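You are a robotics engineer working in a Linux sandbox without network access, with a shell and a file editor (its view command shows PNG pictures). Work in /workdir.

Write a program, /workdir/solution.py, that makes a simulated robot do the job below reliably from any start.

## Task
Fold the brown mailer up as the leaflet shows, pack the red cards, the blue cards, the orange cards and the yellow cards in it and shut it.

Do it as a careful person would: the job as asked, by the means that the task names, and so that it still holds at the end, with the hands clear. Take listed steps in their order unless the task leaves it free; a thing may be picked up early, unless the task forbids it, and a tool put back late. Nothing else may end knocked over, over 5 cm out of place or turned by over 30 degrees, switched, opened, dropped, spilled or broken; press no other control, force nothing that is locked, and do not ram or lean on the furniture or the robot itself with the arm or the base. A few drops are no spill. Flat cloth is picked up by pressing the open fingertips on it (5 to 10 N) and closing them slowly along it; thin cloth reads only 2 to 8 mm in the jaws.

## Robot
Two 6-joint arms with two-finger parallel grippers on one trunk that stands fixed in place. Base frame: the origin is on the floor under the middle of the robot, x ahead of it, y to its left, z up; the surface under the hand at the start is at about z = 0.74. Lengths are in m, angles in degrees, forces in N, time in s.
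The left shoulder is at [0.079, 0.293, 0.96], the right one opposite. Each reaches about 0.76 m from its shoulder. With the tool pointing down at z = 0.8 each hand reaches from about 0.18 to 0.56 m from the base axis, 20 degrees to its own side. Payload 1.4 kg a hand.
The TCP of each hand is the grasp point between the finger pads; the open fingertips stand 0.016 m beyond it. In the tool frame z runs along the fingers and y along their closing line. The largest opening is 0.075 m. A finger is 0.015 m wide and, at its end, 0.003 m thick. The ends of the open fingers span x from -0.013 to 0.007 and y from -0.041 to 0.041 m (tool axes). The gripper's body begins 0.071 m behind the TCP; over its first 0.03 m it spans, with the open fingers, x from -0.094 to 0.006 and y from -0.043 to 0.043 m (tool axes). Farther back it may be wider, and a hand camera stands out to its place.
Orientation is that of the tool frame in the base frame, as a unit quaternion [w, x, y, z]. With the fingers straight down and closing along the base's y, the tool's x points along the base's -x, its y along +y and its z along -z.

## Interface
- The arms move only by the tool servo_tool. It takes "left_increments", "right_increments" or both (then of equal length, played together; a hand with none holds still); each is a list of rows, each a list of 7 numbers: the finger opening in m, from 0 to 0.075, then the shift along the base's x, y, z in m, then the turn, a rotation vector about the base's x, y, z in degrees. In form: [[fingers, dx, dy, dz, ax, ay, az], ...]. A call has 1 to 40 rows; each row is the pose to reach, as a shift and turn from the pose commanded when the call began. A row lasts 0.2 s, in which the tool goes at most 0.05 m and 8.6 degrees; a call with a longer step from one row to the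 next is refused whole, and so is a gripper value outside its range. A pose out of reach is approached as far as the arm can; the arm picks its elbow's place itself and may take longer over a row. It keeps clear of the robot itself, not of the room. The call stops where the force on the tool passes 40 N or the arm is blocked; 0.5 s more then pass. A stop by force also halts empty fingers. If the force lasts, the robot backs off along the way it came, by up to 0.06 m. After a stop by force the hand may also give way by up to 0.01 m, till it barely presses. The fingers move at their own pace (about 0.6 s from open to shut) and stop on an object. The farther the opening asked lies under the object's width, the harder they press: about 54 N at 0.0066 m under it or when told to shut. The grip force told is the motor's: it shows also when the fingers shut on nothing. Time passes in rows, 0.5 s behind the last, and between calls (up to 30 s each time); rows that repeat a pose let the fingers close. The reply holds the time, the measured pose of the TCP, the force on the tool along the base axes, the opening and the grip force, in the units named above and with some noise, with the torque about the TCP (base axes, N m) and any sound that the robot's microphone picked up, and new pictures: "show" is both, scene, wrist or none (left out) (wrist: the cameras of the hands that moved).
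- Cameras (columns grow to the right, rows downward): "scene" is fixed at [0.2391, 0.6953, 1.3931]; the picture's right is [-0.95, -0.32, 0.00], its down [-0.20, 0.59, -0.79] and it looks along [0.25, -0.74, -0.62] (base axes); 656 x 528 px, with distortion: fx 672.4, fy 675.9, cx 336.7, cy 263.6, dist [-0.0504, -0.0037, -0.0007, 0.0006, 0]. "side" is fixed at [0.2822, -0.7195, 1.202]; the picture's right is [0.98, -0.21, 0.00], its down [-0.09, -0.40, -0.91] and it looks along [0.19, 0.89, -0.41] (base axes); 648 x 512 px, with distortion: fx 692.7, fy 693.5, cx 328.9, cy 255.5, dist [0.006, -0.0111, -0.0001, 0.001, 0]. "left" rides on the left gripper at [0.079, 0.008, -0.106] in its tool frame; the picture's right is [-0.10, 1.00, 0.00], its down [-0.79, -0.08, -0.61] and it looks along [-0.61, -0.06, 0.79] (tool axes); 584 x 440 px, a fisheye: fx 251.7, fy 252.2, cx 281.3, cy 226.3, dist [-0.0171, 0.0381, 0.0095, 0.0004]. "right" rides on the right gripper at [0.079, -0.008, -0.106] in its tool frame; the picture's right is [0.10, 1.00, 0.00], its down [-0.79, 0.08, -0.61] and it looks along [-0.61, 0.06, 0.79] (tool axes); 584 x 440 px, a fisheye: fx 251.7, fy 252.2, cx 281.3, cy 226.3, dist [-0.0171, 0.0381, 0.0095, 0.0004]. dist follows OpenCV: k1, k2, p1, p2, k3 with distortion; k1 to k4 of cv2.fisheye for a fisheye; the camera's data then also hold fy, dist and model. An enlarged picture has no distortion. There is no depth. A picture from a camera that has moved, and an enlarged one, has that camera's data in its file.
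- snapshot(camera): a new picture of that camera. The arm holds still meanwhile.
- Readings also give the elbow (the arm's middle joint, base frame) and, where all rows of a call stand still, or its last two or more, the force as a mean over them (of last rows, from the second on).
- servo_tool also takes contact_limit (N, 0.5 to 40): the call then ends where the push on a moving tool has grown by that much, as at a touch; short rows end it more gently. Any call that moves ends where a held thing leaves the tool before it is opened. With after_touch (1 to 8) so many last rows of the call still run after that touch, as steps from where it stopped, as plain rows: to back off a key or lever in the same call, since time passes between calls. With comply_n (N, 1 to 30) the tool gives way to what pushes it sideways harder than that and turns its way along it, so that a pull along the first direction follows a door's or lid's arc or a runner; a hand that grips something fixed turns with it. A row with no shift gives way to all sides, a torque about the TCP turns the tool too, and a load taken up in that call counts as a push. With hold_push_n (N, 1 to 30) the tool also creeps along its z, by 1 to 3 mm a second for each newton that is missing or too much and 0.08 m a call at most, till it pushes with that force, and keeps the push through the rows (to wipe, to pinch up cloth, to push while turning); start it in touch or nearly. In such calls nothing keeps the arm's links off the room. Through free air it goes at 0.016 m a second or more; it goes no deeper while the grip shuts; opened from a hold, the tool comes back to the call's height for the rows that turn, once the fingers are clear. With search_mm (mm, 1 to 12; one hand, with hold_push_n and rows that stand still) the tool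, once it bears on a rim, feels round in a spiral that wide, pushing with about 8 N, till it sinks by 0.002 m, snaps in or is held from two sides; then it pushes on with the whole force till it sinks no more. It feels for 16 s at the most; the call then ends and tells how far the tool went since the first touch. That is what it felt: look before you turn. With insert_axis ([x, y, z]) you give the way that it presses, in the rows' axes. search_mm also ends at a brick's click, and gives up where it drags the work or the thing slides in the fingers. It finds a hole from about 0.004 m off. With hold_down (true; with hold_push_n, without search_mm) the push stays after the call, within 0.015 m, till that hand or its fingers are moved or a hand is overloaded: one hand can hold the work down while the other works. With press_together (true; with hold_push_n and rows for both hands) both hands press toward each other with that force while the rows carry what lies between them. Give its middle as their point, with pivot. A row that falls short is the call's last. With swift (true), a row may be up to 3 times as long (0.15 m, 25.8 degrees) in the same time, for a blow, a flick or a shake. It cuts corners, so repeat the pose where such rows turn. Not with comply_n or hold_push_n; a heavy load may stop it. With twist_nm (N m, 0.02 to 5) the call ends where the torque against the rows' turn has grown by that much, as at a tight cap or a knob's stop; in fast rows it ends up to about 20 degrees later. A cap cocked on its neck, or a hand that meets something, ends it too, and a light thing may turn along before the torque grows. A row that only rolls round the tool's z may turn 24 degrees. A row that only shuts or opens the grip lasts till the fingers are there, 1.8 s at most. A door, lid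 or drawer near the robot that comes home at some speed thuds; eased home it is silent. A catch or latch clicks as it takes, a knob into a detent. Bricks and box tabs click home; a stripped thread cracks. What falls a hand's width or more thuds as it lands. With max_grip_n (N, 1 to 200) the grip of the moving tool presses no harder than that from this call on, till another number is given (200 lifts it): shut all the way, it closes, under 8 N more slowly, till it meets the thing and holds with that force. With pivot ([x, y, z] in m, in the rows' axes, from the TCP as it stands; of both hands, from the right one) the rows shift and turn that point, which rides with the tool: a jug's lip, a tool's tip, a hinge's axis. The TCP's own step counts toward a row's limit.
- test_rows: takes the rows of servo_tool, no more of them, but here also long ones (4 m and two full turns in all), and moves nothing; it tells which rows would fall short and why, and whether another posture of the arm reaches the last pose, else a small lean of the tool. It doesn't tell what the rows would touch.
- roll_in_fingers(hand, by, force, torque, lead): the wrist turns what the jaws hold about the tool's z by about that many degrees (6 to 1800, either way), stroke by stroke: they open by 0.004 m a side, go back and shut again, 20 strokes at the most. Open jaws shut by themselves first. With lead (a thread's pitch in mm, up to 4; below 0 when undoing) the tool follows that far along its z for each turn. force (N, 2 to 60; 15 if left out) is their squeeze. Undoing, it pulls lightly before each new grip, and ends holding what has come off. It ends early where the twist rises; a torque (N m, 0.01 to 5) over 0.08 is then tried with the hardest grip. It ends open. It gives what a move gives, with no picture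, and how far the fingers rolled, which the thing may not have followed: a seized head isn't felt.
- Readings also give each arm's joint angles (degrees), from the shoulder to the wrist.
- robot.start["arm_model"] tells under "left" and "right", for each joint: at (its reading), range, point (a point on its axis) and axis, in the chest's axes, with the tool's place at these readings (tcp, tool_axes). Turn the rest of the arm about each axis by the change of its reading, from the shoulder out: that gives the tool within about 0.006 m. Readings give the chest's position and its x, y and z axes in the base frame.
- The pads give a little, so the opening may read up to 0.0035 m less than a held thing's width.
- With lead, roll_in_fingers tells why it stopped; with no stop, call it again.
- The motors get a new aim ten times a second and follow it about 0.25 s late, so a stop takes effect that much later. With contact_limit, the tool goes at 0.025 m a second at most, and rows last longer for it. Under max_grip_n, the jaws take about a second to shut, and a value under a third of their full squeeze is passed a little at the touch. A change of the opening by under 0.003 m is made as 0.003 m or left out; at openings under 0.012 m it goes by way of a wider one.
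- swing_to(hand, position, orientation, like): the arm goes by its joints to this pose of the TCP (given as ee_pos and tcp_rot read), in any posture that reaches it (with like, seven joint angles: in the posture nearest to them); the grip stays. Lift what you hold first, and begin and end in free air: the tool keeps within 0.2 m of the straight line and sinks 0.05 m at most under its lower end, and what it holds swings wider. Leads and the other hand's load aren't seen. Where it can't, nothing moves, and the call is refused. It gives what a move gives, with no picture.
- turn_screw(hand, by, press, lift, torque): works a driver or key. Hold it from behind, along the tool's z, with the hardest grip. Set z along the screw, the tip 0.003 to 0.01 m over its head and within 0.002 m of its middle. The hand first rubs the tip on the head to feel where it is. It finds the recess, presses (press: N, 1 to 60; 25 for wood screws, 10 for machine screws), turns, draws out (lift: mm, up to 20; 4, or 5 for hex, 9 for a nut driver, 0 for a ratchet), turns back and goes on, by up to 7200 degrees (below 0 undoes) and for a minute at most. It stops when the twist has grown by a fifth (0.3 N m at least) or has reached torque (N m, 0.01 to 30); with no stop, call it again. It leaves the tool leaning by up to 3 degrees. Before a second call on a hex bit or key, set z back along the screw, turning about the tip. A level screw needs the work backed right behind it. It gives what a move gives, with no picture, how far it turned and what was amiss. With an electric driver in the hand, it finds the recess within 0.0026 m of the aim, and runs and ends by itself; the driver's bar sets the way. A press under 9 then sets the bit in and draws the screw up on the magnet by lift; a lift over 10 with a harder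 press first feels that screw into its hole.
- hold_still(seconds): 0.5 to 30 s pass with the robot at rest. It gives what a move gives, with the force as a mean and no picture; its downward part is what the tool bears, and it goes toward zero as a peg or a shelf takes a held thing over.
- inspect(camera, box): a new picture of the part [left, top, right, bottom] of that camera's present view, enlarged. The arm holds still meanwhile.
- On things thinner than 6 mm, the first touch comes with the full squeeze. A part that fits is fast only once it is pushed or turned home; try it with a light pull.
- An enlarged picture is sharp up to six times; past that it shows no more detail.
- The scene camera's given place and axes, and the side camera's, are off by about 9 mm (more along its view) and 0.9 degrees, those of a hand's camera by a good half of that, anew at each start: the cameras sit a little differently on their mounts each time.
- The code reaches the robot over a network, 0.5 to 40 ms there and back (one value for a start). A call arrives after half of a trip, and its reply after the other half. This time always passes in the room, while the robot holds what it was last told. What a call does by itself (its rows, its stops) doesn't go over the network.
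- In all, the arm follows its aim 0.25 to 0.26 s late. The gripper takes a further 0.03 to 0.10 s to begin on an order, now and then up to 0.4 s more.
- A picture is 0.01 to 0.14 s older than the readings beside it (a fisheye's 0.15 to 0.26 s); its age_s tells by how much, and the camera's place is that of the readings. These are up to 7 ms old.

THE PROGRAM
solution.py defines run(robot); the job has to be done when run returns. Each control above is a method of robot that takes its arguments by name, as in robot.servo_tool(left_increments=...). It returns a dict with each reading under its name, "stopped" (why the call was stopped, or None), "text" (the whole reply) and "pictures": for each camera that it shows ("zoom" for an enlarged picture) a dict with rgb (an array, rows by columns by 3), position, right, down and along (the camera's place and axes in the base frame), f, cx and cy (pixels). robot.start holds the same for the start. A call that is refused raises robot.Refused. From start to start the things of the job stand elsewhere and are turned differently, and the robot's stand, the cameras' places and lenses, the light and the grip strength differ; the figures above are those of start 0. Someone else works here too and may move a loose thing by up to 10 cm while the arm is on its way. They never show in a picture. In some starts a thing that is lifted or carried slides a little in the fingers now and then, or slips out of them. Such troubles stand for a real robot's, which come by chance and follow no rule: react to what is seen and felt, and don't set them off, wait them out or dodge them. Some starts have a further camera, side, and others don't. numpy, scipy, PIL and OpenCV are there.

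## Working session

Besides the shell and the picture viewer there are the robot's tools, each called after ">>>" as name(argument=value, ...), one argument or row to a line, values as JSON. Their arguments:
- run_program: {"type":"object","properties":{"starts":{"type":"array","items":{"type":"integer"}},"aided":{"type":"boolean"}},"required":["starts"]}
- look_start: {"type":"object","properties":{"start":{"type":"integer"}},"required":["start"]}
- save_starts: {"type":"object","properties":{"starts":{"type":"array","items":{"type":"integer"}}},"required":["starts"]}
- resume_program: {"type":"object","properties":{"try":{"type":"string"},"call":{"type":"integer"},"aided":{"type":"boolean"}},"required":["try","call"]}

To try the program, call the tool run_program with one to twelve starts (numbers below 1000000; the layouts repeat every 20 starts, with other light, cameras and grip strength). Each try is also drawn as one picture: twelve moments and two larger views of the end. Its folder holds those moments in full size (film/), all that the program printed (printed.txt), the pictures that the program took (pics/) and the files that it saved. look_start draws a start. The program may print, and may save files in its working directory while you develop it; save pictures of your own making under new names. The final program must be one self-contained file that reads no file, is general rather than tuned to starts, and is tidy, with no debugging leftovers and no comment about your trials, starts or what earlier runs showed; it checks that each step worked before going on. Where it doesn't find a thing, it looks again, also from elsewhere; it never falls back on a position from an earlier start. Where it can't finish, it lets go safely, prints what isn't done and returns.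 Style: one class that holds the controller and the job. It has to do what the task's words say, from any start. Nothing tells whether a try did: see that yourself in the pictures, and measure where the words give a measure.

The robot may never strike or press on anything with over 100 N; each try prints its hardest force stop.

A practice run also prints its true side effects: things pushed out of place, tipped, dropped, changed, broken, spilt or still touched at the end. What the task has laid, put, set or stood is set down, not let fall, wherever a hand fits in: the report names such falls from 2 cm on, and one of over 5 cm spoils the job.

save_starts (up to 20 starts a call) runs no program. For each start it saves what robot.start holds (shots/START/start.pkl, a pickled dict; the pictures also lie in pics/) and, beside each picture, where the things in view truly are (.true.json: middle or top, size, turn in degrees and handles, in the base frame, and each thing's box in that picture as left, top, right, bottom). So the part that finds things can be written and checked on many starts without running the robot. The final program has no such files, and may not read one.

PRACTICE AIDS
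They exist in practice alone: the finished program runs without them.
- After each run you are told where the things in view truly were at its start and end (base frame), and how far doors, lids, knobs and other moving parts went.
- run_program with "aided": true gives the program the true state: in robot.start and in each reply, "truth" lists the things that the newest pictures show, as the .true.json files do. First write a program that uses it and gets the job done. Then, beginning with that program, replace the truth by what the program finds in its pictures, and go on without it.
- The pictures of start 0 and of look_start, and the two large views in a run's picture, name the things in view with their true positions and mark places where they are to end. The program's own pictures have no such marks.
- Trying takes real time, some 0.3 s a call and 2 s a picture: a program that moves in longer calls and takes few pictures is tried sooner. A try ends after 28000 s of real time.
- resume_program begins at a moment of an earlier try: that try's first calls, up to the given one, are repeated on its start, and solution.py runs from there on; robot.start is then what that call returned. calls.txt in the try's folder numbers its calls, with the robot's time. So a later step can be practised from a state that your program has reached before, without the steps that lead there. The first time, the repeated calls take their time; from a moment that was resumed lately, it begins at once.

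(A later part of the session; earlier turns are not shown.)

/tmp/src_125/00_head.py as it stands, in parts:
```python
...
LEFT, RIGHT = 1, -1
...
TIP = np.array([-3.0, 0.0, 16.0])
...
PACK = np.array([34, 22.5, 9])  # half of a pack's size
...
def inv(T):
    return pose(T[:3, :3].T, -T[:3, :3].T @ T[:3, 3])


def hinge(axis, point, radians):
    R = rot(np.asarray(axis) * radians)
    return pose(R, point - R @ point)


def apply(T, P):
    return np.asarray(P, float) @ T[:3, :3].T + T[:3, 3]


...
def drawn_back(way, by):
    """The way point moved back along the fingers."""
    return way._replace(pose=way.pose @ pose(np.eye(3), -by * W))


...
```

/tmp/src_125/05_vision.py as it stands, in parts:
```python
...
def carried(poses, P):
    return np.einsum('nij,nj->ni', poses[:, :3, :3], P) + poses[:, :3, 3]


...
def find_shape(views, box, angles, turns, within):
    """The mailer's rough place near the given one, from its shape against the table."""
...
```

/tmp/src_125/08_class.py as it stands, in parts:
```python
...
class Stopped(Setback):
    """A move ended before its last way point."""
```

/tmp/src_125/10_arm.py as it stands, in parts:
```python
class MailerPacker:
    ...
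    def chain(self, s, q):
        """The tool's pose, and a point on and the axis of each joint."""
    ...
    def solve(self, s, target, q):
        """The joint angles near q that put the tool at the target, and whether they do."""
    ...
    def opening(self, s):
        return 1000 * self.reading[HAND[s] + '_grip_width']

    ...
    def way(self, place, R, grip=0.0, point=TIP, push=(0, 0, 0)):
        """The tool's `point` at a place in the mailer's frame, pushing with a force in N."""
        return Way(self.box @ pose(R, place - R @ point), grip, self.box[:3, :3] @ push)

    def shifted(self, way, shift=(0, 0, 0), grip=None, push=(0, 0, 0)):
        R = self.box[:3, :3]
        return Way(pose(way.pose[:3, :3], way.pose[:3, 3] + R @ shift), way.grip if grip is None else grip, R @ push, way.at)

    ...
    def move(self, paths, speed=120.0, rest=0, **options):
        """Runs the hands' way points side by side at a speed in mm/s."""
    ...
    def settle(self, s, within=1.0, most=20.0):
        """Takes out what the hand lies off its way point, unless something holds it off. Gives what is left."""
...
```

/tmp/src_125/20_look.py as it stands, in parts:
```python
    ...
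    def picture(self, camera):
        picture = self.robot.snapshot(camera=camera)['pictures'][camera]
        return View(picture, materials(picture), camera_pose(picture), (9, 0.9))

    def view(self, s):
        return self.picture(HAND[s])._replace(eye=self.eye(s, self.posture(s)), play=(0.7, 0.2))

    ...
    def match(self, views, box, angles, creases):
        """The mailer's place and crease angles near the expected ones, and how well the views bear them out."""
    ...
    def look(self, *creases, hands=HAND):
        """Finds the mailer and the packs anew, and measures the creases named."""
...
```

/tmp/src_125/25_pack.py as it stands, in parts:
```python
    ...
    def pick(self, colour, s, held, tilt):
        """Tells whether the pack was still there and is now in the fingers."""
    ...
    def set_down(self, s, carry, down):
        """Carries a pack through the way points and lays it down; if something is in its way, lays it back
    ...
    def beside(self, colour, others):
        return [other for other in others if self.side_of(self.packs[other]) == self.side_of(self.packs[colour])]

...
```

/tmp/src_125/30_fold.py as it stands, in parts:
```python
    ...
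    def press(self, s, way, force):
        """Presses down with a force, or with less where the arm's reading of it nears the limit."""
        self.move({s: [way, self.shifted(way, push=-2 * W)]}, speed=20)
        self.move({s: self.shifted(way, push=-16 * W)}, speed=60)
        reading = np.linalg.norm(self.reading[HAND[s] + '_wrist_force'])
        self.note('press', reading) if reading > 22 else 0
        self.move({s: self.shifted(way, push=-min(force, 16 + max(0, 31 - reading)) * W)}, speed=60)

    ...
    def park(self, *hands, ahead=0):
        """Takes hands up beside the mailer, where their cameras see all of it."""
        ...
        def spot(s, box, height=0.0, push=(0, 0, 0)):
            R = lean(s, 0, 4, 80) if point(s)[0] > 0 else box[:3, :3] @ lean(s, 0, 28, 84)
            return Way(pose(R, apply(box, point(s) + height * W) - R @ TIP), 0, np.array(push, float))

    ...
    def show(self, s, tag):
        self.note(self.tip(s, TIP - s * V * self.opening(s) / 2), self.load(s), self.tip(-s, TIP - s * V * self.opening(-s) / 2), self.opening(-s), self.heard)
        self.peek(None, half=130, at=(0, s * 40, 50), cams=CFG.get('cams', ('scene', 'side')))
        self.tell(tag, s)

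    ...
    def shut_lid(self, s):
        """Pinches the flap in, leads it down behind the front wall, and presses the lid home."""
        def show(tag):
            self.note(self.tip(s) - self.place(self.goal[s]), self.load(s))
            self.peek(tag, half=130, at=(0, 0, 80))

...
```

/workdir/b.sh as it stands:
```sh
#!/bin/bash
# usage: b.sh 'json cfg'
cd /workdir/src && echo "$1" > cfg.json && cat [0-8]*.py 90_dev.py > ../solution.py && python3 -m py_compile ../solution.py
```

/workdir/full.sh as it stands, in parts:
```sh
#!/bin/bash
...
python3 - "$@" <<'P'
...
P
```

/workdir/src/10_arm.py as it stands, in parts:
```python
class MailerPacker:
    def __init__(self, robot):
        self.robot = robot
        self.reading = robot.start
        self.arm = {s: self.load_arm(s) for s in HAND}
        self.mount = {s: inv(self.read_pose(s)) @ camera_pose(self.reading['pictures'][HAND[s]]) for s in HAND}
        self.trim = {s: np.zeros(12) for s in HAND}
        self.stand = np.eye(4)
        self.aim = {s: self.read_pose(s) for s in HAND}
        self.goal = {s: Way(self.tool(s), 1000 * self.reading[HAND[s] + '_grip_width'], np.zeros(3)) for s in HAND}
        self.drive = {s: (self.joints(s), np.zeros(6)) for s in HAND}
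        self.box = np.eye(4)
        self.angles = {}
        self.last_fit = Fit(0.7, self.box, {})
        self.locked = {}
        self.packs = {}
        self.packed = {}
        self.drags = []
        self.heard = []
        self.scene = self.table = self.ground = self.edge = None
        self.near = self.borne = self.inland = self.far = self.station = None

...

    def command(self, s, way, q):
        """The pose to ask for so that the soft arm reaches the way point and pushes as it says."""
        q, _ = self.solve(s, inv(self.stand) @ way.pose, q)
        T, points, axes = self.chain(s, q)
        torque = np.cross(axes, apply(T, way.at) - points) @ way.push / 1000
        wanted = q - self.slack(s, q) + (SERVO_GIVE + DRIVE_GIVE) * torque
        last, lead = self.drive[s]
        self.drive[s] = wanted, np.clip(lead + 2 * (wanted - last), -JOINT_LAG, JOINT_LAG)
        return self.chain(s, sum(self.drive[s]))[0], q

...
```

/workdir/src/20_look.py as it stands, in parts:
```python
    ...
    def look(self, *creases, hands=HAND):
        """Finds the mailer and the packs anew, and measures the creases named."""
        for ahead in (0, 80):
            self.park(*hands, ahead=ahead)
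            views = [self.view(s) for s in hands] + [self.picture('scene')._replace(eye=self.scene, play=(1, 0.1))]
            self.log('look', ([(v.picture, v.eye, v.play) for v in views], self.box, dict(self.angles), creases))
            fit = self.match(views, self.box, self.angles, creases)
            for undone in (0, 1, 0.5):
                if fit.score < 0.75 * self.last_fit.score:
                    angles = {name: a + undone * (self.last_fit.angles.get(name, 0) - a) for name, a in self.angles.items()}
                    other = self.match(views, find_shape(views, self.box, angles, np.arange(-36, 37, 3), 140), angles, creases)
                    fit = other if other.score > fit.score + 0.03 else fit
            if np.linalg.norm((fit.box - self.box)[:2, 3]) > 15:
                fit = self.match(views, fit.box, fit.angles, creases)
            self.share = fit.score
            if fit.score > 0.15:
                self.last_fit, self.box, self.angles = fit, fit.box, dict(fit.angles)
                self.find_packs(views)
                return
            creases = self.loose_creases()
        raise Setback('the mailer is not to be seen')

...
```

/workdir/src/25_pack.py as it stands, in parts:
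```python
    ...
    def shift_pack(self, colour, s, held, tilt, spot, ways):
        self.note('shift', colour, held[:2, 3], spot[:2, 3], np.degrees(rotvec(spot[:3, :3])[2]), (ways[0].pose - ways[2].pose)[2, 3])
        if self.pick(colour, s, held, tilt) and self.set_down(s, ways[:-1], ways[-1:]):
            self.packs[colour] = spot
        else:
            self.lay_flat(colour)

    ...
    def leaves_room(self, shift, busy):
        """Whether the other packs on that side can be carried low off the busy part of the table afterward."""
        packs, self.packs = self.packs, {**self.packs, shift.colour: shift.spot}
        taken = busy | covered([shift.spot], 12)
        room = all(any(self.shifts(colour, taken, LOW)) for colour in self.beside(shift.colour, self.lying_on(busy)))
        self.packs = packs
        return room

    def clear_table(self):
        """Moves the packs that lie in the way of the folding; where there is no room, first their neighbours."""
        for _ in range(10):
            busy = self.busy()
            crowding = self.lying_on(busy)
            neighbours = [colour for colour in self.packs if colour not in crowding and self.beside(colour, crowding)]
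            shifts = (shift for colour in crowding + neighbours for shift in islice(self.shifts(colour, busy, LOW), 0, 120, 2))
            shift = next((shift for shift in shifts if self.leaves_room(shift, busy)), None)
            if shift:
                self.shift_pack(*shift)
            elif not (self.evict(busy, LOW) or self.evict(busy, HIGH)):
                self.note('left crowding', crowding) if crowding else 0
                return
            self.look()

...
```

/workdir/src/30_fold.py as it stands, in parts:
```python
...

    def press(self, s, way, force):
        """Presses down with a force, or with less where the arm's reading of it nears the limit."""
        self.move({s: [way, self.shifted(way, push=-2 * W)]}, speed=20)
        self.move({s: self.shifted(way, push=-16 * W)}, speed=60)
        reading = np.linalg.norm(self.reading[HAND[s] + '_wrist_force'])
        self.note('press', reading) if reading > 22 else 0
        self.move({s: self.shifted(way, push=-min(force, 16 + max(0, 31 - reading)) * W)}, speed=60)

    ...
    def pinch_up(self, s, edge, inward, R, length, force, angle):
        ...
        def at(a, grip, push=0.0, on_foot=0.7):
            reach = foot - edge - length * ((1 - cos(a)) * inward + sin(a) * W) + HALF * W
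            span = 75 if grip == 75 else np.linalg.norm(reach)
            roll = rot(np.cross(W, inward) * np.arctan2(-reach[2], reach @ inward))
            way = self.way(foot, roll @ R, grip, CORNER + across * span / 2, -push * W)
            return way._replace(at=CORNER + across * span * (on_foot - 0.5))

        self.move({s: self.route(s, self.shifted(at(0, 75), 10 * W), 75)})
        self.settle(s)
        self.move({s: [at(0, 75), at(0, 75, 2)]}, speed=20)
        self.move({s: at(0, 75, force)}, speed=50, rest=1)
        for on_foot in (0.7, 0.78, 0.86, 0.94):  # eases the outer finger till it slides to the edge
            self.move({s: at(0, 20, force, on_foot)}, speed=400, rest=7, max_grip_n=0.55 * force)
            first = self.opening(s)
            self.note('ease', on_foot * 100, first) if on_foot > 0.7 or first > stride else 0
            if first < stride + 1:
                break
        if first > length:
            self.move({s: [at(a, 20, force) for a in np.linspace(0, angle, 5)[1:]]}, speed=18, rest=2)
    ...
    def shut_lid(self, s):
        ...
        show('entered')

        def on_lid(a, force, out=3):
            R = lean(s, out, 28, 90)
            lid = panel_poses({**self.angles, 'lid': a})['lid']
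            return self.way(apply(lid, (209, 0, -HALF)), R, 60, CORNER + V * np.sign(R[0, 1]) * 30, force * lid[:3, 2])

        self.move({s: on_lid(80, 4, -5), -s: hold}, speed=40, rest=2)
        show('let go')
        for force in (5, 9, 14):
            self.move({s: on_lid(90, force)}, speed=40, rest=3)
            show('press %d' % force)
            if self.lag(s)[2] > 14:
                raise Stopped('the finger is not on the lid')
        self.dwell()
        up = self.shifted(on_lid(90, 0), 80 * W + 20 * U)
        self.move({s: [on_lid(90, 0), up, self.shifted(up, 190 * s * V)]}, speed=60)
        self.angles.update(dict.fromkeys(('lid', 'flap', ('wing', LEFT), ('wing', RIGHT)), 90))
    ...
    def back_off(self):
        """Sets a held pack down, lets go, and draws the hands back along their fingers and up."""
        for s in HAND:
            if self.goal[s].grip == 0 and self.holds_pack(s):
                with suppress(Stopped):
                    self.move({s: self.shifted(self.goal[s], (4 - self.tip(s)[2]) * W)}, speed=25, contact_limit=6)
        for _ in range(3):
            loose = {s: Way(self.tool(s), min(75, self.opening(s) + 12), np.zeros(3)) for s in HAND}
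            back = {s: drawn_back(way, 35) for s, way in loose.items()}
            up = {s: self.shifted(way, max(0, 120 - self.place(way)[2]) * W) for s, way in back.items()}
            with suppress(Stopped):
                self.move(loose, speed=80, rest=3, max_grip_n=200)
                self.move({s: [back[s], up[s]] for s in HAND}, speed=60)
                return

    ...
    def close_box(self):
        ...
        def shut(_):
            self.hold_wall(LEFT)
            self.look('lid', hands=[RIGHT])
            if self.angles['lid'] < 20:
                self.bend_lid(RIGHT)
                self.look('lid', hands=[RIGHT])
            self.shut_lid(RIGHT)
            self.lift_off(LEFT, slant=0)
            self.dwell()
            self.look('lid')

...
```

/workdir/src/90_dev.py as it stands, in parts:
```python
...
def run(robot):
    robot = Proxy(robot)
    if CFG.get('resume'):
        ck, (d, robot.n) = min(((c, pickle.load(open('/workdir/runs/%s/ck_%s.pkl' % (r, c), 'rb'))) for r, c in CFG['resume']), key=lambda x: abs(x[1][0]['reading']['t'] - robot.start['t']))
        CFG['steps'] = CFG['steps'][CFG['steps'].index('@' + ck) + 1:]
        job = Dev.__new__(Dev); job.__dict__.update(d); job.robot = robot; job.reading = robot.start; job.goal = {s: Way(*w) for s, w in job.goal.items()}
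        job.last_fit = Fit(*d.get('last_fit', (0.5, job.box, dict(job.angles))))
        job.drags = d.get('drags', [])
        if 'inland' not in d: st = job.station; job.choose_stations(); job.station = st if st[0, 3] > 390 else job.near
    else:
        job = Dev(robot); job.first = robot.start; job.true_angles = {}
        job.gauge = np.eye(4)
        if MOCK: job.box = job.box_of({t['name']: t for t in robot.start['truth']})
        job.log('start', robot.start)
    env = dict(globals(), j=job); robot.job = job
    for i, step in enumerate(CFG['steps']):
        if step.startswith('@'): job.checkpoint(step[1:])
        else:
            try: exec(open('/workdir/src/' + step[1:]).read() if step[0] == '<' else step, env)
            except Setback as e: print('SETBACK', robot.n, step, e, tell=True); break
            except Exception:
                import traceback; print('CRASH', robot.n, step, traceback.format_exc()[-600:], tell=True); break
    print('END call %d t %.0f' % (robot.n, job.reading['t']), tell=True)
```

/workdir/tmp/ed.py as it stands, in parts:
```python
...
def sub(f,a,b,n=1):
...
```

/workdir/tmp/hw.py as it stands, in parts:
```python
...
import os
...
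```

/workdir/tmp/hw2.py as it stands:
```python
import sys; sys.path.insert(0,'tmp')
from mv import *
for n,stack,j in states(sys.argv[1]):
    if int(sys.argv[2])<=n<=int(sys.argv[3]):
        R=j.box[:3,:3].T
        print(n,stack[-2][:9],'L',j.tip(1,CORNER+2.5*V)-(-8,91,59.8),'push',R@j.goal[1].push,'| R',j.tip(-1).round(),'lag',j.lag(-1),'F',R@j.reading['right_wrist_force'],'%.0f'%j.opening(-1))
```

```bash
cd /workdir && python3 - <<'E'
import sys; sys.path.insert(0,'tmp')
from ed import *
sub('A','''    def command(self, s, way, q):
        """The pose to ask for so that the soft arm reaches the way point and pushes as it says."""
        q, _ = self.solve(s, inv(self.stand) @ way.pose, q)
''','''    def within_range(self, s, q):
        """The joint angles, with the hand turned about its fingertips as far as keeps the wrist off its stops."""
        (T, _, axes), (low, high) = self.chain(s, q), self.arm[s]['range'].T
        excess = (q - np.clip(q, low + 0.05, high - 0.05))[3:]
        return self.solve(s, hinge(excess @ axes[3:], apply(T, TIP), -1) @ T, q)[0] if excess.any() else q

    def command(self, s, way, q):
        """The pose to ask for so that the soft arm reaches the way point and pushes as it says."""
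        q = self.within_range(s, self.solve(s, inv(self.stand) @ way.pose, q)[0])
''')
sub('F','''min(75, self.opening(s) + 12)''','''min(75, self.opening(s) + 30)''')
sub('L','''        for ahead in (0, 80):
            self.park(*hands, ahead=ahead)
            views = [self.view(s) for s in hands] + [self.picture('scene')''','''        for ahead, within, twist in ((0, 140, 36), (80, 260, 60)):
            self.park(*hands, ahead=ahead)
            views = [self.view(s) for s in hands] + [self.picture('scene')''')
sub('L','''                    other = self.match(views, find_shape(views, self.box, angles, np.arange(-36, 37, 3), 140), angles, creases)
''','''                    box = find_shape(views, self.box, angles, np.arange(-twist, twist + 1, 3), within)
                    other = self.match(views, box, angles, creases)
''')
E
grep -n "def find_shape" -A32 src/05_vision.py; grep -n "def covered" -B2 -A8 src/05_vision.py; grep -n "def pack_corners" -A5 src/05_vision.py; cat tmp/plan.py
```

```text
205:def find_shape(views, box, angles, turns, within):
206-    """The mailer's rough place near the given one, from its shape against the table."""
207-    n = int(within / CELL)
208-    seen = [np.pad(from_above(view, 'card', 2) - from_above(view, 'table', 2), n) for view in views]
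209-    best = -np.inf, None
210-    for angle in turns:
211-        turned, scores = nudged(box, [0, 0, 0, 0, 0, angle]), 0
212-        for view, image in zip(views, seen):
213-            eye, corners = view.eye[:3, 3], panel_corners(turned, angles)
214-            shape = footprint([eye + (P - eye) * (eye[2] - TABLE - 2) / np.maximum(eye[2] - P[:, 2:], 30) for P in corners])
215-            template = 0.4 * shape + 0.6 * (shape > grown(shape, -28)) - (grown(shape, 28) > shape)
216-            scores = scores + cv2.matchTemplate(image, np.float32(template), cv2.TM_CCORR)
217-        if scores.max() > best[0]:
218-            shift = CELL * (np.array(np.unravel_index(scores.argmax(), scores.shape)) - n)
219-            best = scores.max(), pose(np.eye(3), [*shift, 0]) @ turned
220-    return best[1]
221-
222-
223-def family(name):
224-    """The numbers of a panel and of all that hang on it."""
225-    return [list(PANELS).index(name)] + [i for child, p in PANELS.items() if p.parent == name for i in family(child)]
226-
227-
228-def scan_crease(views, box, angles, name):
229-    """The angle of a crease at which the pictures show its panels' edges best. The front wall and its
230-    flat ears are seen on edge, so there it counts for more if an edge is missing."""
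231-    expected, doubt = angles.get(name, 0), 1.5 if name[0] == 'front ear' else 1
232-    tried = np.arange(min(expected - 45, -10), min(expected + 46, 96 if name == 'front' else 121), 2.5)
233-    evidence = (support(views, box, {**angles, name: a}, 2, panels=family(name)) for a in tried)
234-    return tried[np.argmax([np.minimum(e, doubt * e).sum() for e in evidence] - 0.03 * np.abs(tried - expected))]
235-
236-
237-def pack_corners(T, margin=0):
239-
240-
241:def covered(packs, margin=0):
242-    return grown(footprint(map(pack_corners, packs)), margin)
243-
244-
245-def pack_pixels(views, colour, T):
246-    """Of the pixels that a pack at that pose covers: how many have its colour, its label's, and a wrong one."""
247-    counts = np.zeros(3)
248-    for view in views:
249-        hull = cv2.convexHull(np.float32(pixels(view, pack_corners(T))))[:, 0]
237:def pack_corners(T, margin=0):
238-    return apply(T, (PACK + margin) * [(x, y, z) for z in (1, -1) for x, y in ((1, 1), (1, -1), (-1, -1), (-1, 1))])
239-
240-
241-def covered(packs, margin=0):
242-    return grown(footprint(map(pack_corners, packs)), margin)
"""plan.py layouts [seed0 seed1] [-p]: runs only the pack planner in the mock"""
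import sys; A=sys.argv[1:]; sys.argv=['x']; sys.path.insert(0,'/workdir/dev')
import mock2; from mock2 import *
os.chdir('/workdir/tmp'); tiles=[]
class Fast(Mock):
    def servo_tool(m,**kw):
        m.n+=1; T0=dict(m.T); G["JOINT_LAG"][:]=1e-9
        for s,h in HAND.items():
            rows=kw.get(h+'_increments',[])
            for r in rows[2::3]+rows[-1:]:
                m.g[s]=r[0]; m.T[s]=pose(rot(np.radians(r[4:]))@T0[s][:3,:3],T0[s][:3,3]+1000*np.array(r[1:4])); m.q[s],ok=m.k.solve(s,m.T[s],m.q[s]); lim=m.k.arm[s]['range']; q=np.clip(m.q[s],lim[:,0]+[0,0,.2,0,0,0],lim[:,1])
                if not ok or np.abs(q-m.q[s]).max()>0:
                    f=sys._getframe(); w=[]
                    while f: w+=['%s%d'%(f.f_code.co_name,f.f_lineno)]*(f.f_code.co_filename=='solution.py' and f.f_code.co_name not in('g','play','move')); f=f.f_back
                    t='IK:%s:j%d'%(w[0],np.abs(q-m.q[s]).argmax()+1)
                    if t not in story: story.append(t)
                    q[2]=max(q[2],.5); m.q[s]=q
        return m.reply()
def draw(j,tag):
    if '-p' not in A: return
    im=np.full(j.table.shape+(3,),255,np.uint8); im[j.table]=(200,235,200); im[j.ground>0]=(150,150,150)
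    if len(j.locked)<10: b=j.busy(); im[b]=im[b]*np.array([1,.9,.9])
    im[footprint(panel_corners(j.box,j.angles))>0]=(90,130,170)
    for c,T in j.packs.items(): im[covered([T])]={'red':(0,0,255),'blue':(255,0,0),'orange':(0,140,255),'yellow':(0,210,210)}[c]
    im=cv2.resize(im[180::-1,::-1],None,fx=1.5,fy=1.5,interpolation=0); cv2.putText(im,tag,(3,14),0,.5,(0,0,0)); tiles.append(im)
story=[]
def note(self,*a):
    if a and isinstance(a[0],str) and a[0] in('shift','drag','left crowding','High'): story.append(('S' if a[0]=='shift' and a[-1]>30 else a[0][0])+(a[1][0] if a[0][0]!='l' else 'C'+''.join(c[0] for c in a[1]))); draw(self,'%d %s'%(self.robot._r.tag,story[-1]))
G['Dev'].note=note
def disturb(j,rng):
    if rng is None or not j.packs: return
    c=rng.choice(list(j.packs))
    for _ in range(200):
        a=rng.uniform(0,360); T=nudged(j.packs[c],[*rng.uniform(40,100)*turn(W,a)[0],0,0,rng.uniform(-90,90)]); m=covered([T],4)
        if j.table[m].all() and not (j.ground[m]>0).any() and not (m&covered([P for k,P in j.packs.items() if k!=c],4)).any() and not (m&(footprint(panel_corners(j.box,j.angles))>0)).any(): j.packs[c]=T; story.append('*'+c[0]); return
J=[0]
def stage(j,n):
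    J[0]=j
    story.append('/')
    if n==1: j.box=j.station=j.far; j.angles.update({'back':80,'lid':-70,'flap':65,'front':85,**{(k,s):90 for s in HAND for k in('wing','front ear','back ear')}})
    if n==2: j.locked={k:90 for k in list(PANELS)[1:] if k not in('lid','flap') and k[0]!='wing'}; j.angles.update(j.locked)
    j.look()
G.update(stage=stage,disturb=disturb)
seeds=range(int(A[1]),int(A[2])) if len(A)>2 and A[1]!='-p' else [0]
for n in (range(20) if A[0]=='all' else A[0].split(',')):
  if ':' in str(n): n,k=n.split(':'); seeds=[int(k)]
  n=int(n)
  for seed in seeds:
    import time; t0=time.time(); G["rng"]=np.random.default_rng([n,seed]) if seed else None; S=['j.survey(0)','j.look()','j.arrange()','stage(j,1)','j.arrange()','stage(j,2)','j.pack_all()']
    S.insert(2 if seed%2 else 6,'disturb(j,rng)'); G['CFG'].clear(); G['CFG']['steps']=S; story.clear()
    with contextlib.redirect_stdout(io.StringIO()) as o: G['run'](Fast(load(n),n))
    draw(J[0],'end')
    builtins.print(n,seed,"%.0fs"%(time.time()-t0),' '.join(story),*[l for l in o.getvalue().split('\n') if l.startswith(('SETB','CRASH','  File')) or 'Error' in l],flush=True)
if tiles:
    tiles=tiles[:16]; tiles+=[tiles[0]*0]*(-len(tiles)%4); cv2.imwrite('m1.png',np.vstack([np.hstack(tiles[i:i+4]) for i in range(0,len(tiles),4)]))
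```

```bash
cd /workdir && grep -n "shift\|crowding\|checkpoint\|WARN" runs/126_start322/log.txt | head -30; grep -n "shift\|crowding" runs/126_start322/log.txt | wc -l; grep -n "shift\|crowding\|checkpoint\|WARN" runs/126_start322/log.txt | tail -14
```

```text
4:== checkpoint cal call 58
5:shift blue [ 450.8 -261. ] [ 464. -304.] 0.0 26.0
13:shift orange [566.7 118.8] [568. 120.] 0.0 26.0
25:shift orange [566.8 122.1] [568. 120.] 0.0 26.0
36:shift orange [561.8 121.7] [568. 120.] 0.0 26.0
46:WARN lay flat orange [563.3 121.5 749. ] [ 0.  0. 10.] #141
48:shift orange [561.9 123.1] [568. 120.] 0.0 26.0
55:shift orange [562.7 121.3] [568. 120.] 0.0 26.0
63:shift orange [561.4 122. ] [568. 120.] 0.0 26.0
72:shift orange [562.9 121.9] [568. 120.] 0.0 26.0
86:shift orange [562.9 122.3] [568. 120.] 0.0 26.0
97:shift orange [567.6 121.9] [568. 120.] 0.0 26.0
109:shift orange [564.2 121.8] [568. 120.] 0.0 26.0
118:shift orange [565.  121.2] [568. 120.] 0.0 26.0
127:shift orange [565.4 120.7] [568. 120.] 0.0 26.0
139:shift orange [565.3 122.8] [568. 120.] 0.0 26.0
145:shift orange [564.  122.4] [568. 120.] 0.0 26.0
151:shift orange [564.2 122.1] [568. 120.] 0.0 26.0
160:shift orange [565.1 121.7] [568. 120.] 0.0 26.0
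172:shift orange [564.1 121.3] [568. 120.] 0.0 26.0
179:shift orange [565.8 120.8] [568. 120.] 0.0 26.0
191:shift orange [565.9 122.1] [568. 120.] 0.0 26.0
200:shift orange [566.6 119.1] [568. 120.] 0.0 26.0
213:shift orange [562.7 122.6] [568. 120.] 0.0 26.0
221:shift orange [564.2 123.3] [568. 120.] 0.0 26.0
231:shift orange [564.6 122. ] [568. 120.] 0.0 26.0
237:shift orange [562.2 121.4] [568. 120.] 0.0 26.0
247:shift orange [564.1 122.3] [568. 120.] 0.0 26.0
258:shift orange [562.9 120.6] [568. 120.] 0.0 26.0
268:shift orange [563.  122.1] [568. 120.] 0.0 26.0
161
1210:WARN moved orange [520. 134.] [561. 130.] #2794
1212:shift orange [560.9 129.9] [568. 128.] 0.0 26.0
1213:WARN moved orange [561. 130.] [519. 134.] #2797
1215:WARN lay flat orange [562.3 129.4 749. ] [ 0.  0. 10.] #2803
1216:WARN moved orange [519. 134.] [561. 130.] #2807
1219:WARN moved red [494. 139.] [477. 132.] #2837
1225:shift red [487.6 160.9] [624. 192.] 0.0 26.0
1242:== checkpoint ears call 2939
1261:== checkpoint side1 call 2984
1272:== checkpoint side2 call 3016
1281:WARN moved red [620. 194.] [431. -11.] #3036
1298:WARN moved orange [563. 130.] [371. -11.] #3080
1310:== checkpoint packed call 3108
1329:== checkpoint end call 3188
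```

```bash
cd /workdir && nproc && ./full.sh mock && cp solution.py /tmp/sol_mock_old.py && (OMP_NUM_THREADS=1 timeout 550 python3 tmp/plan.py all 0 3 > tmp/plan_old.txt 2>&1; cat tmp/plan_old.txt)
```

```text
2
solution.py:1157: RuntimeWarning: divide by zero encountered in scalar divide
  self.note('inside', *[(c, T[:2, 3].round().tolist(), round(np.degrees(np.arctan(-T[0, 0] / T[1, 0])))) for c, T in self.packed.items()])
0 0 50s so sr dy sy sb / /
0 1 49s *o so sr dy sy sb / /
0 2 50s so sr dy sy sb / / *y dy
1 0 5s sr sb / /
1 1 3s *o so sr sb / /
1 2 5s sr sb / / *o so
2 0 2s sb so sr / /
2 1 2s *b sb so sr / /
2 2 2s sb so sr / / *o
3 0 2s so sr sb / /
3 1 2s *y so sr sb / /
3 2 2s so sr sb / / *y
4 0 3s sy sr / / do
4 1 3s *b sy sr / / do
4 2 3s sy sr / / *b do
5 0 2s sb sr / /
5 1 2s *r sr sb / /
5 2 2s sb sr / / *y
6 0 2s sr sb / /
6 1 2s *r sr sb / /
6 2 3s sr sb / / *o do
7 0 2s sr sy / /
7 1 2s *y sy sr / /
7 2 2s sr sy / / *b
8 0 2s so sr / /
8 1 2s *y so sr / /
8 2 7s so sr / / *r dr so dr
9 0 6s sy so sb / / dr so dr
9 1 5s *b sy so / / dr so dr
9 2 4s sy so sb / / *r so dr
10 0 3s sy sb sr / /
10 1 2s *y sy sb sr / /
10 2 3s sy sb sr / / *y
11 0 4s sr / / dy
11 1 4s *b sb sr / / dy
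11 2 4s sr / / *r dy
12 0 6s / / dr sr dy
12 1 4s *y / / dr sr sy
12 2 6s / / *o dr dr dy
13 0 3s so sr sy / /
13 1 3s *y so sy sr / /
13 2 3s so sr sy / / *r
14 0 3s sr / / dy
14 1 3s *r sr / / dy
14 2 4s sr / / *o do dy
15 0 2s sb sr / / so
15 1 2s *o sb sr / /
15 2 2s sb sr / / *y so
16 0 4s sy sb sr / / do
16 1 4s *b sy sr sb / / do
16 2 4s sy sb sr / / *r do
17 0 5s sr / / db so dy
17 1 5s *r sr / / db so dy
17 2 5s sr / / *y db so dy
18 0 36s do so sr / / sr dy
18 1 36s *y do so sr / / sr
18 2 74s do so sr / / *r so SETBACK 131 j.pack_all() the red cards are not in the mailer
19 0 4s sr sb / / do
19 1 4s *o sr sb / / do
19 2 5s sr sb / / *r dr do
```

```bash
cd /workdir && python3 - <<'E'
import sys; sys.path.insert(0,'tmp')
from ed import *
sub('P','''        """Whether the other packs on that side can be carried low off the busy part of the table afterward."""
        packs, self.packs = self.packs, {**self.packs, shift.colour: shift.spot}
''','''        """Whether the other packs on that side can be carried low off the busy part of the table afterward,
        also if this one comes to lie a little off its spot."""
        packs, self.packs = self.packs, {**self.packs, shift.colour: shift.spot @ np.diag([1.15, 1.22, 1, 1])}
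''')
sub('P','''            neighbours = [colour for colour in self.packs if colour not in crowding and self.beside(colour, crowding)]
''','''            neighbours = [colour for colour in self.packs
                          if colour not in crowding and self.beside(colour, crowding) and self.carried.count(colour) < 3]
''')
sub('P','''        if self.pick(colour, s, held, tilt) and self.set_down(s, ways[:-1], ways[-1:]):
''','''        self.carried.append(colour)
        if self.pick(colour, s, held, tilt) and self.set_down(s, ways[:-1], ways[-1:]):
''')
sub('C','''        self.drags = []
''','''        self.carried = []
        self.drags = []
''')
sub('D','''        job.drags = d.get('drags', [])
''','''        job.drags = d.get('drags', []); job.carried = d.get('carried', [])
''')
E
./full.sh mock && (OMP_NUM_THREADS=1 timeout 560 python3 tmp/plan.py 0,1,2,3,4,5,6,7,8,9 0 3 > tmp/plan_a.txt 2>&1 & OMP_NUM_THREADS=1 timeout 560 python3 tmp/plan.py 10,11,12,13,14,15,16,17,18,19 0 3 > tmp/plan_b.txt 2>&1; wait); cat tmp/plan_a.txt tmp/plan_b.txt | grep -v "Warn\|self.note" | sed 's/ [0-9]*s / /' > tmp/pn.txt; grep -v "Warn\|self.note" tmp/plan_old.txt | sed 's/ [0-9]*s / /' > tmp/po.txt; diff tmp/po.txt tmp/pn.txt; grep "^0 \|^18 " tmp/plan_a.txt tmp/plan_b.txt
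```

```text
7,9c7,9
< 2 0 sb so sr / /
< 2 1 *b sb so sr / /
< 2 2 sb so sr / / *o
---
> 2 0 sb so sr / / sr
> 2 1 *b sb so sr / / sr
> 2 2 sb so sr / / *o sr
55,57c55,57
< 18 0 do so sr / / sr dy
< 18 1 *y do so sr / / sr
< 18 2 do so sr / / *r so SETBACK 131 j.pack_all() the red cards are not in the mailer
---
> 18 0 do so sr / / so dy
> 18 1 *y do so sr / / so
> 18 2 do so sr / / *r dr so dy
tmp/plan_a.txt:0 0 51s so sr dy sy sb / /
tmp/plan_a.txt:0 1 53s *o so sr dy sy sb / /
tmp/plan_a.txt:0 2 54s so sr dy sy sb / / *y dy
tmp/plan_b.txt:18 0 133s do so sr / / so dy
tmp/plan_b.txt:18 1 146s *y do so sr / / so
tmp/plan_b.txt:18 2 132s do so sr / / *r dr so dy
```

```bash
cd /workdir && OMP_NUM_THREADS=2 timeout 560 python3 tmp/plan.py 2,18 -p 2>&1 | tail -2
```

```text
2 0 10s sb so sr / / sr
18 0 138s do so sr / / so dy
```

View /workdir/tmp/m1.png

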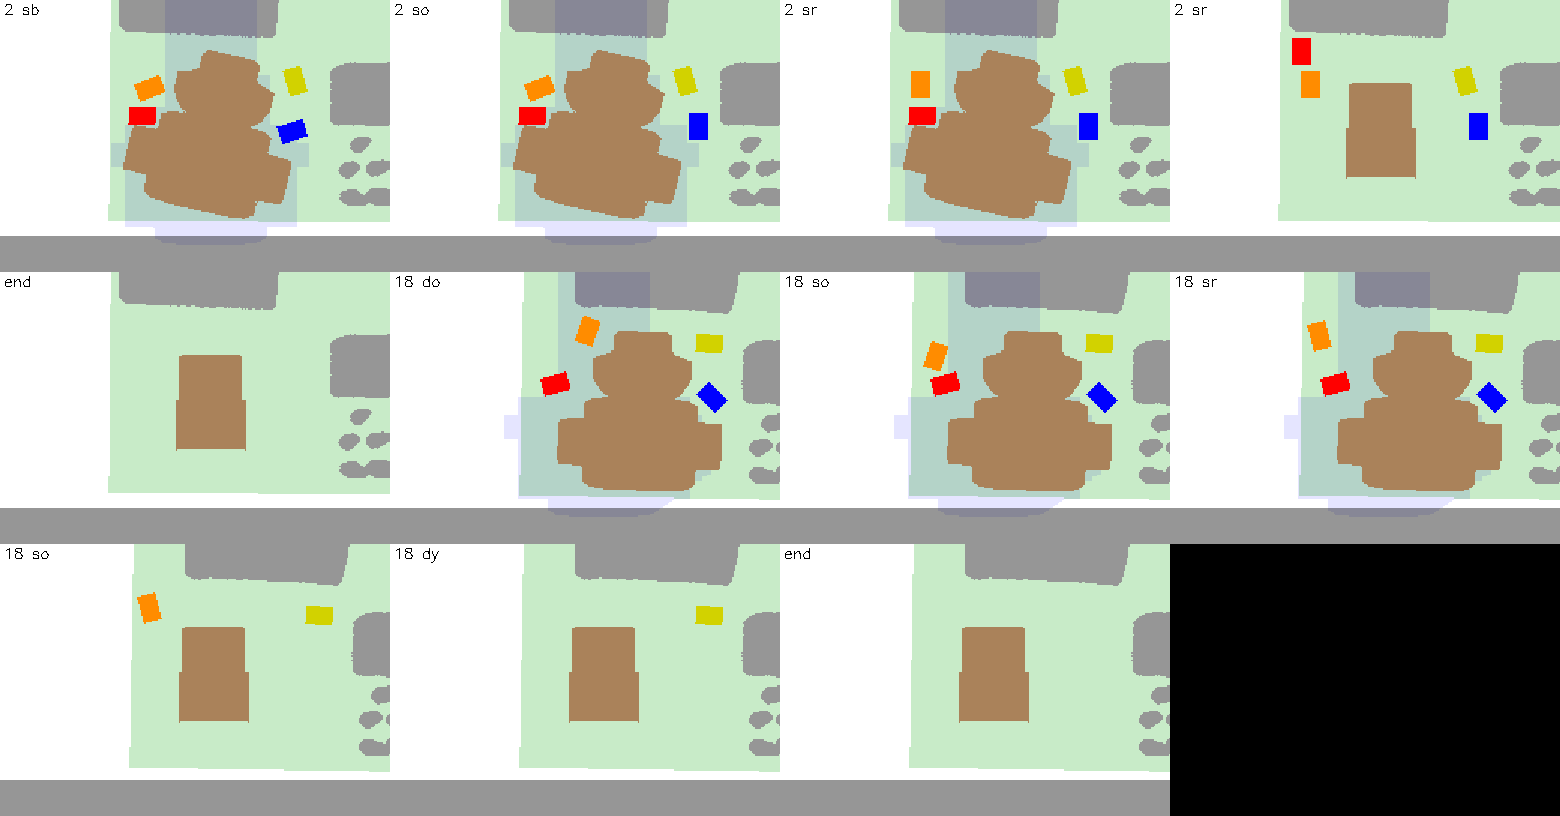

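```bash
cd /workdir && python3 - <<'E'
import sys; sys.path.insert(0,'tmp')
from ed import *
sub('P','''        """Whether the other packs on that side can be carried low off the busy part of the table afterward,
        also if this one comes to lie a little off its spot."""
        packs, self.packs = self.packs, {**self.packs, shift.colour: shift.spot @ np.diag([1.15, 1.22, 1, 1])}
''','''        """Whether the other packs on that side can be carried low off the busy part of the table afterward.
        A pack counts as larger each time that it has been carried, since it may come to lie off its spot."""
        larger = 1 + np.r_[6 * self.carried.count(shift.colour) / PACK[:2], 0, 0]
        packs, self.packs = self.packs, {**self.packs, shift.colour: shift.spot * larger}
''')
E
./full.sh 0 -; python3 tmp/hw.py 126 2>&1 | tail -14; python3 tmp/hw2.py 126_338 735 790 2>&1 | tail -50
```

```text
126_320 [-1.9  1.9 -4.8] | bend [ 0.3  0.7 -4.8] [ 0.5  0.9 -4.8] | shut [-12.2  -2.1  -6.8] [-0.7  1.8 -4.8]
126_322 [-4.3  4.2 -8. ] | bend [-5.8  2.4 -8. ] [-5.6  2.6 -7.9] | shut [-9.8 -0.9 -8.1] [-5.8  2.7 -6.6]
126_327 [-4.9  2.2 -5.2] | bend [-3.6 -1.4 -5.2] [-3.5 -1.3 -5.1] | shut [-5.4 -1.3 -5.3] [-3.4  0.6 -4.7]
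126_328 [-2.3 -0.3 -5. ] | bend [-2.8 -0.9 -4.8] [-2.7 -0.6 -4.8] | shut [-4.7 -2.4 -6. ] [-1.7 -0.8 -4.6]
126_329 [-2.5  3.2 -5.5] | bend [-3.4  1.3 -5.6] [-3.2  1.3 -5.5] | shut [-9.8 -0.3 -6.6] [-6.7  1.6 -5. ]
126_331 [-2.4  2.3 -7. ] | bend [-1.   0.8 -7. ] [-0.9  1.  -7. ] | shut [-3.7 -0.2 -8.1] [-0.8  1.4 -6.5]
126_335 [-2.3  0.5 -3.8] | bend [-2.2 -1.1 -4. ] [-2.  -1.  -3.8] | shut [-2.5 -1.2 -4.5] [ 0.4 -0.4 -3.1]
126_336 [ -6.    2.9 -11.3] | bend [ -9.4  -6.9 -12.9] [ -9.2  -6.8 -12.6] | shut [-10.1  -7.8 -14.4] [ -5.6  -6.9 -12.7]
126_337 [-0.9  1.7 -4.4] | bend [-1.4  0.5 -4.5] [-1.3  0.7 -4.5] | shut [-2.8  0.1 -5.5] [ 0.3  1.2 -4. ]
126_338 [-2.8  5.1 -8.7] | bend [-4.9  3.5 -8.6] [-4.7  3.6 -8.6] | shut [ -8.4  -4.2 -12.6] [-1.   3.7  0.6]
735 bend L [-4.7  3.6 -8.6] push [  0.   0. -24.] | R [ 33. -36. 158.] lag [ 1.6  1.  -0.2] F [ 1.1  1.  -1.9] 0
736 bend L [-4.7  3.6 -8.6] push [  0.   0. -24.] | R [ 12. -30. 148.] lag [-0.8 -0.  -0.5] F [ 3.   1.1 -1. ] 0
737 bend L [-4.7  3.6 -8.6] push [  0.   0. -24.] | R [ -4. -30. 136.] lag [-1.4  0.3 -1. ] F [3.4 1.4 0.2] 0
738 bend L [-4.7  3.6 -8.6] push [  0.   0. -24.] | R [-18. -31. 122.] lag [1.1 1.3 0.6] F [0.6 0.  1.6] 0
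739 bend L [-4.7  3.6 -8.6] push [  0.   0. -24.] | R [-27. -33. 109.] lag [2.8 3.3 1.9] F [ 0.4 -0.5  4.4] 0
740 bend L [-4.7  3.5 -8.6] push [  0.   0. -24.] | R [-35. -36.  94.] lag [5.3 6.2 5.7] F [-1.  -1.6  1.7] 0
741 set_creas L [-4.7  3.6 -8.6] push [  0.   0. -24.] | R [-34. -35.  96.] lag [3.8 5.5 4.2] F [-0.2 -1.3  0.2] 0
742 bend_lid L [-4.9  3.6 -8.6] push [  0.   0. -24.] | R [-34. -35.  96.] lag [4.  5.5 4.2] F [-0.3 -0.8  0.2] 0
743 set_creas L [-4.9  3.6 -8.6] push [  0.   0. -24.] | R [ 37. -94. 211.] lag [-0.8 -1.  -3.7] F [-1.9  1.7 -0.7] 0
744 park L [-4.9  3.6 -8.6] push [  0.   0. -24.] | R [  43. -161.  150.] lag [ 0.7  0.1 -1.7] F [ 1.   0.1 -0.4] 74
747 shut_lid L [-4.9  3.7 -8.6] push [  0.   0. -24.] | R [-12.   5. 203.] lag [-0.   0.3 -2.4] F [-1.3 -2.2 -1.1] 49
748 shut_lid L [-4.9  3.7 -8.6] push [  0.   0. -24.] | R [-12.   6. 178.] lag [ 0.6 -0.3 -2.2] F [-0.1  0.4  1.5] 49
749 lead_lid L [-5.1  3.  -8.5] push [ -0.1  -0.  -24. ] | R [-32.   4. 135.] lag [ 1.9  0.9 -1.8] F [2.2 1.7 1.7] 47
750 lead_lid L [-5.3  2.1 -8.5] push [ -0.5  -0.  -24. ] | R [-33.   2. 120.] lag [3.5 3.6 0.8] F [-0.7  0.2  1.4] 44
751 lead_lid L [-6.1  1.6 -8.4] push [ -1.  -0. -24.] | R [-32.  -0. 107.] lag [2.3 5.6 4. ] F [0.2 1.5 1.7] 43
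752 lead_lid L [-6.7  1.4 -8.5] push [ -1.3  -0.  -24. ] | R [-31.  -1. 108.] lag [1.8 5.8 3.7] F [-0.8  1.6  1.5] 43
753 lead_lid L [-7.   1.1 -8.7] push [ -1.5  -0.  -24. ] | R [-30.  -1. 109.] lag [1.1 6.1 2.5] F [-3.2 -0.6  1.4] 43
754 lead_lid L [-7.   1.1 -8.6] push [ -1.8  -0.  -24. ] | R [-30.  -1. 100.] lag [1.9 6.2 3.8] F [-2.4 -0.5  2.9] 42
755 lead_lid L [-7.2  1.2 -8.7] push [ -2.1  -0.  -24. ] | R [-29.  -1.  99.] lag [1.7 6.1 4.7] F [-3.3 -1.7  1.9] 43
756 lead_lid L [-7.2  0.7 -8.5] push [ -2.3   0.  -24. ] | R [-28.  -1. 101.] lag [0.3 6.1 3. ] F [-3.9 -0.8 -0.1] 43
757 lead_lid L [-7.3  0.8 -8.5] push [ -2.5  -0.  -24. ] | R [-30.  -1.  93.] lag [-1.6  6.3  2.3] F [-1.9 -0.4  2.3] 42
758 lead_lid L [-7.3  0.8 -8.5] push [ -2.4  -0.  -24. ] | R [-30.  -1.  88.] lag [-3.1  6.3 -0.2] F [-2.8 -0.   4. ] 42
759 lead_lid L [-1.  -4.2  0.6] push [ -2.6  -0.  -24. ] | R [-34.   1.  83.] lag [-3.   4.8 -1.6] F [-1.6 -0.6  0.5] 42
760 lead_lid L [ -8.4   0.4 -12.6] push [ -2.6  -0.  -24. ] | R [-36.  -1.  74.] lag [-1.6  6.2  8. ] F [-3.9  0.3  1.7] 42
761 lead_lid L [-6.2  0.8 -9.3] push [ -1.6  -0.  -24. ] | R [-36.   0.  77.] lag [-1.4  5.3  5. ] F [-2.9 -1.9 -1.4] 42
762 lead_lid L [-5.2  0.8 -9.1] push [ -0.9  -0.  -24. ] | R [-37.   2.  82.] lag [-0.2  3.1 -0.2] F [-2.2 -4.3  0.1] 42
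763 lead_lid L [-5.7  0.7 -9.2] push [ -1.2  -0.  -24. ] | R [-37.   3.  79.] lag [-3.4  2.5 -2.4] F [-4.8 -5.5  3.3] 42
764 lead_lid L [-5.7  0.7 -9. ] push [ -1.2  -0.  -24. ] | R [-38.   2.  75.] lag [-2.1  3.1  2.1] F [-2.3  2.5  3.2] 42
765 lead_lid L [-5.1  1.1 -9.1] push [ -0.8  -0.  -24. ] | R [-37.   2.  73.] lag [-4.5  2.8  1.9] F [-1.2 -1.2  1.1] 45
766 lead_lid L [-4.7  1.4 -9. ] push [ -0.  -0. -24.] | R [-40.   5.  74.] lag [-1.4  0.7  1. ] F [ 0.1 -0.9 -0.4] 45
767 shut_lid L [-4.7  1.4 -9. ] push [  0.   0. -24.] | R [-47.   3.  71.] lag [-4.4  1.8  3.7] F [0.4 0.1 3.7] 61
768 shut_lid L [-4.7  1.3 -8.9] push [  0.   0. -24.] | R [-45.   3.  73.] lag [-7.2  2.4 -9.1] F [-2.1 -3.4 10.3] 60
769 shut_lid L [-4.5  1.4 -9. ] push [  0.   0. -24.] | R [-46.   2.  72.] lag [-6.6  3.2 -7.6] F [-2.5 -2.9 16.1] 60
770 shut_lid L [-4.5  1.4 -9. ] push [  0.   0. -24.] | R [-46.   1.  70.] lag [-6.3  3.8 -6.1] F [-2.2 -2.9 21.3] 60
771 shut L [-4.5  1.4 -9. ] push [  0.   0. -24.] | R [-48.   1.  62.] lag [-4.6  4.5  2.6] F [-1.4 -0.1 15.6] 60
772 shut_lid L [-4.7  1.2 -8.9] push [  0.   0. -24.] | R [ -34. -186.  141.] lag [1.3 1.2 3.4] F [-2.1 -1.6 -1.2] 60
773 lift_off L [-9.2  1.6  4.2] push [0. 0. 0.] | R [ -34. -187.  141.] lag [1.3 2.1 2.8] F [ 0.4  0.7 -0.4] 60
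774 lift_off L [-7.9 46.1 65.7] push [0. 0. 0.] | R [ -34. -187.  141.] lag [1.3 2.1 2.9] F [ 0.6  0.2 -0.3] 60
775 insist L [-7.9 46.  65.9] push [0. 0. 0.] | R [ -34. -187.  141.] lag [1.3 2.1 2.8] F [ 0.9  1.  -1.1] 60
776 park L [-81.6  64.3  76.8] push [0. 0. 0.] | R [  42. -163.  144.] lag [1.  2.5 4.5] F [1.4 0.7 0.1] 75
777 settle L [-76.3  59.7  87.3] push [0. 0. 0.] | R [  42. -163.  144.] lag [1.  2.5 4.6] F [-0.   0.5  0.3] 75
778 settle L [-76.3  59.7  87.3] push [0. 0. 0.] | R [  44. -161.  152.] lag [-1.   0.3 -3.1] F [ 3.3  3.  -0.3] 75
```

```bash
cd /workdir && grep -n "NOTE 7[56]\|STOPS\|FORCE" runs/126_start338/log.txt | cut -c1-260 | tail; python3 - <<'E'
import sys; sys.path.insert(0,'tmp')
from ed import *
sub('F','''    def press(self, s, way, force):
        """Presses down with a force, or with less where the arm's reading of it nears the limit."""
        self.move({s: [way, self.shifted(way, push=-2 * W)]}, speed=20)
        self.move({s: self.shifted(way, push=-16 * W)}, speed=60)
''','''    def press(self, s, way, force, down=-W):
        """Presses down with a force, or with less where the arm's reading of it nears the limit."""
        self.move({s: [way, self.shifted(way, push=2 * down)]}, speed=20)
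        self.move({s: self.shifted(way, push=16 * down)}, speed=60)
''')
sub('F','''push=-min(force, 16 + max(0, 31 - reading)) * W)}''','''push=min(force, 16 + max(0, 31 - reading)) * down)}''')
sub('F','''        self.settle(s)
        self.press(s, way, force)
''','''        self.settle(s)
        self.press(s, way, force, 0.045 * s * V - W)
''')
sub('F','''        show('let go')
''','''        loose = self.shifted(hold)
        self.move({-s: [loose, loose, drawn_back(loose, 25)]}, speed=80)  # out of the wing's way
        show('let go')
''')
sub('F','''                self.look('lid', hands=[RIGHT])
            self.shut_lid(RIGHT)
''','''                self.look('lid', hands=[RIGHT])
                if not 12 < self.angles['lid'] < 45:
                    raise Stopped('the lid is not where it was left')
            self.shut_lid(RIGHT)
''')
E
grep -n "look\|STOP" runs/126_start320/log.txt | tail -14
```

```text
165:NOTE 759 ['stopped in row 2 (right hand): the held thing left the tool; the commanded pose is now the measured one']
91:#520 look 0.63 [397.  63.] 2.0 front 88 {front}
106:#550 look 0.63 [395.3  60.2] 1.5 lid -74 {lid}
121:#586 look 0.55 [399.5  60.9] 2.3 lid -74 {lid}
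129:#603 look 0.56 [399.2  60.2] 2.4  {}
140:#627 look 0.55 [400.   60.4] 2.9  {}
149:#648 look 0.56 [400.  60.] 2.6  {}
160:#672 look 0.57 [402.5  61. ] 3.0  {}
165:#701 look 0.52 [396.   60.7] -21.1 lid 4 {lid}
168:#710 look 0.49 [395.8  62.5] -20.2 lid 4 {lid}
170:#725 look 0.47 [396.3  62.3] -20.5 lid -15 {lid}
176:STOPPED the finger is not on the lid
178:#771 look 0.49 [446.1  61.3] 9.2 lid 28 flap 72 wL 99 wR 97 {lid flap wL wR}
179:#779 look 0.44 [447.5  62.7] 8.6 lid 28 {lid}
187:#812 look 0.52 [445.6  58.2] 9.4 lid 93 {lid}
```

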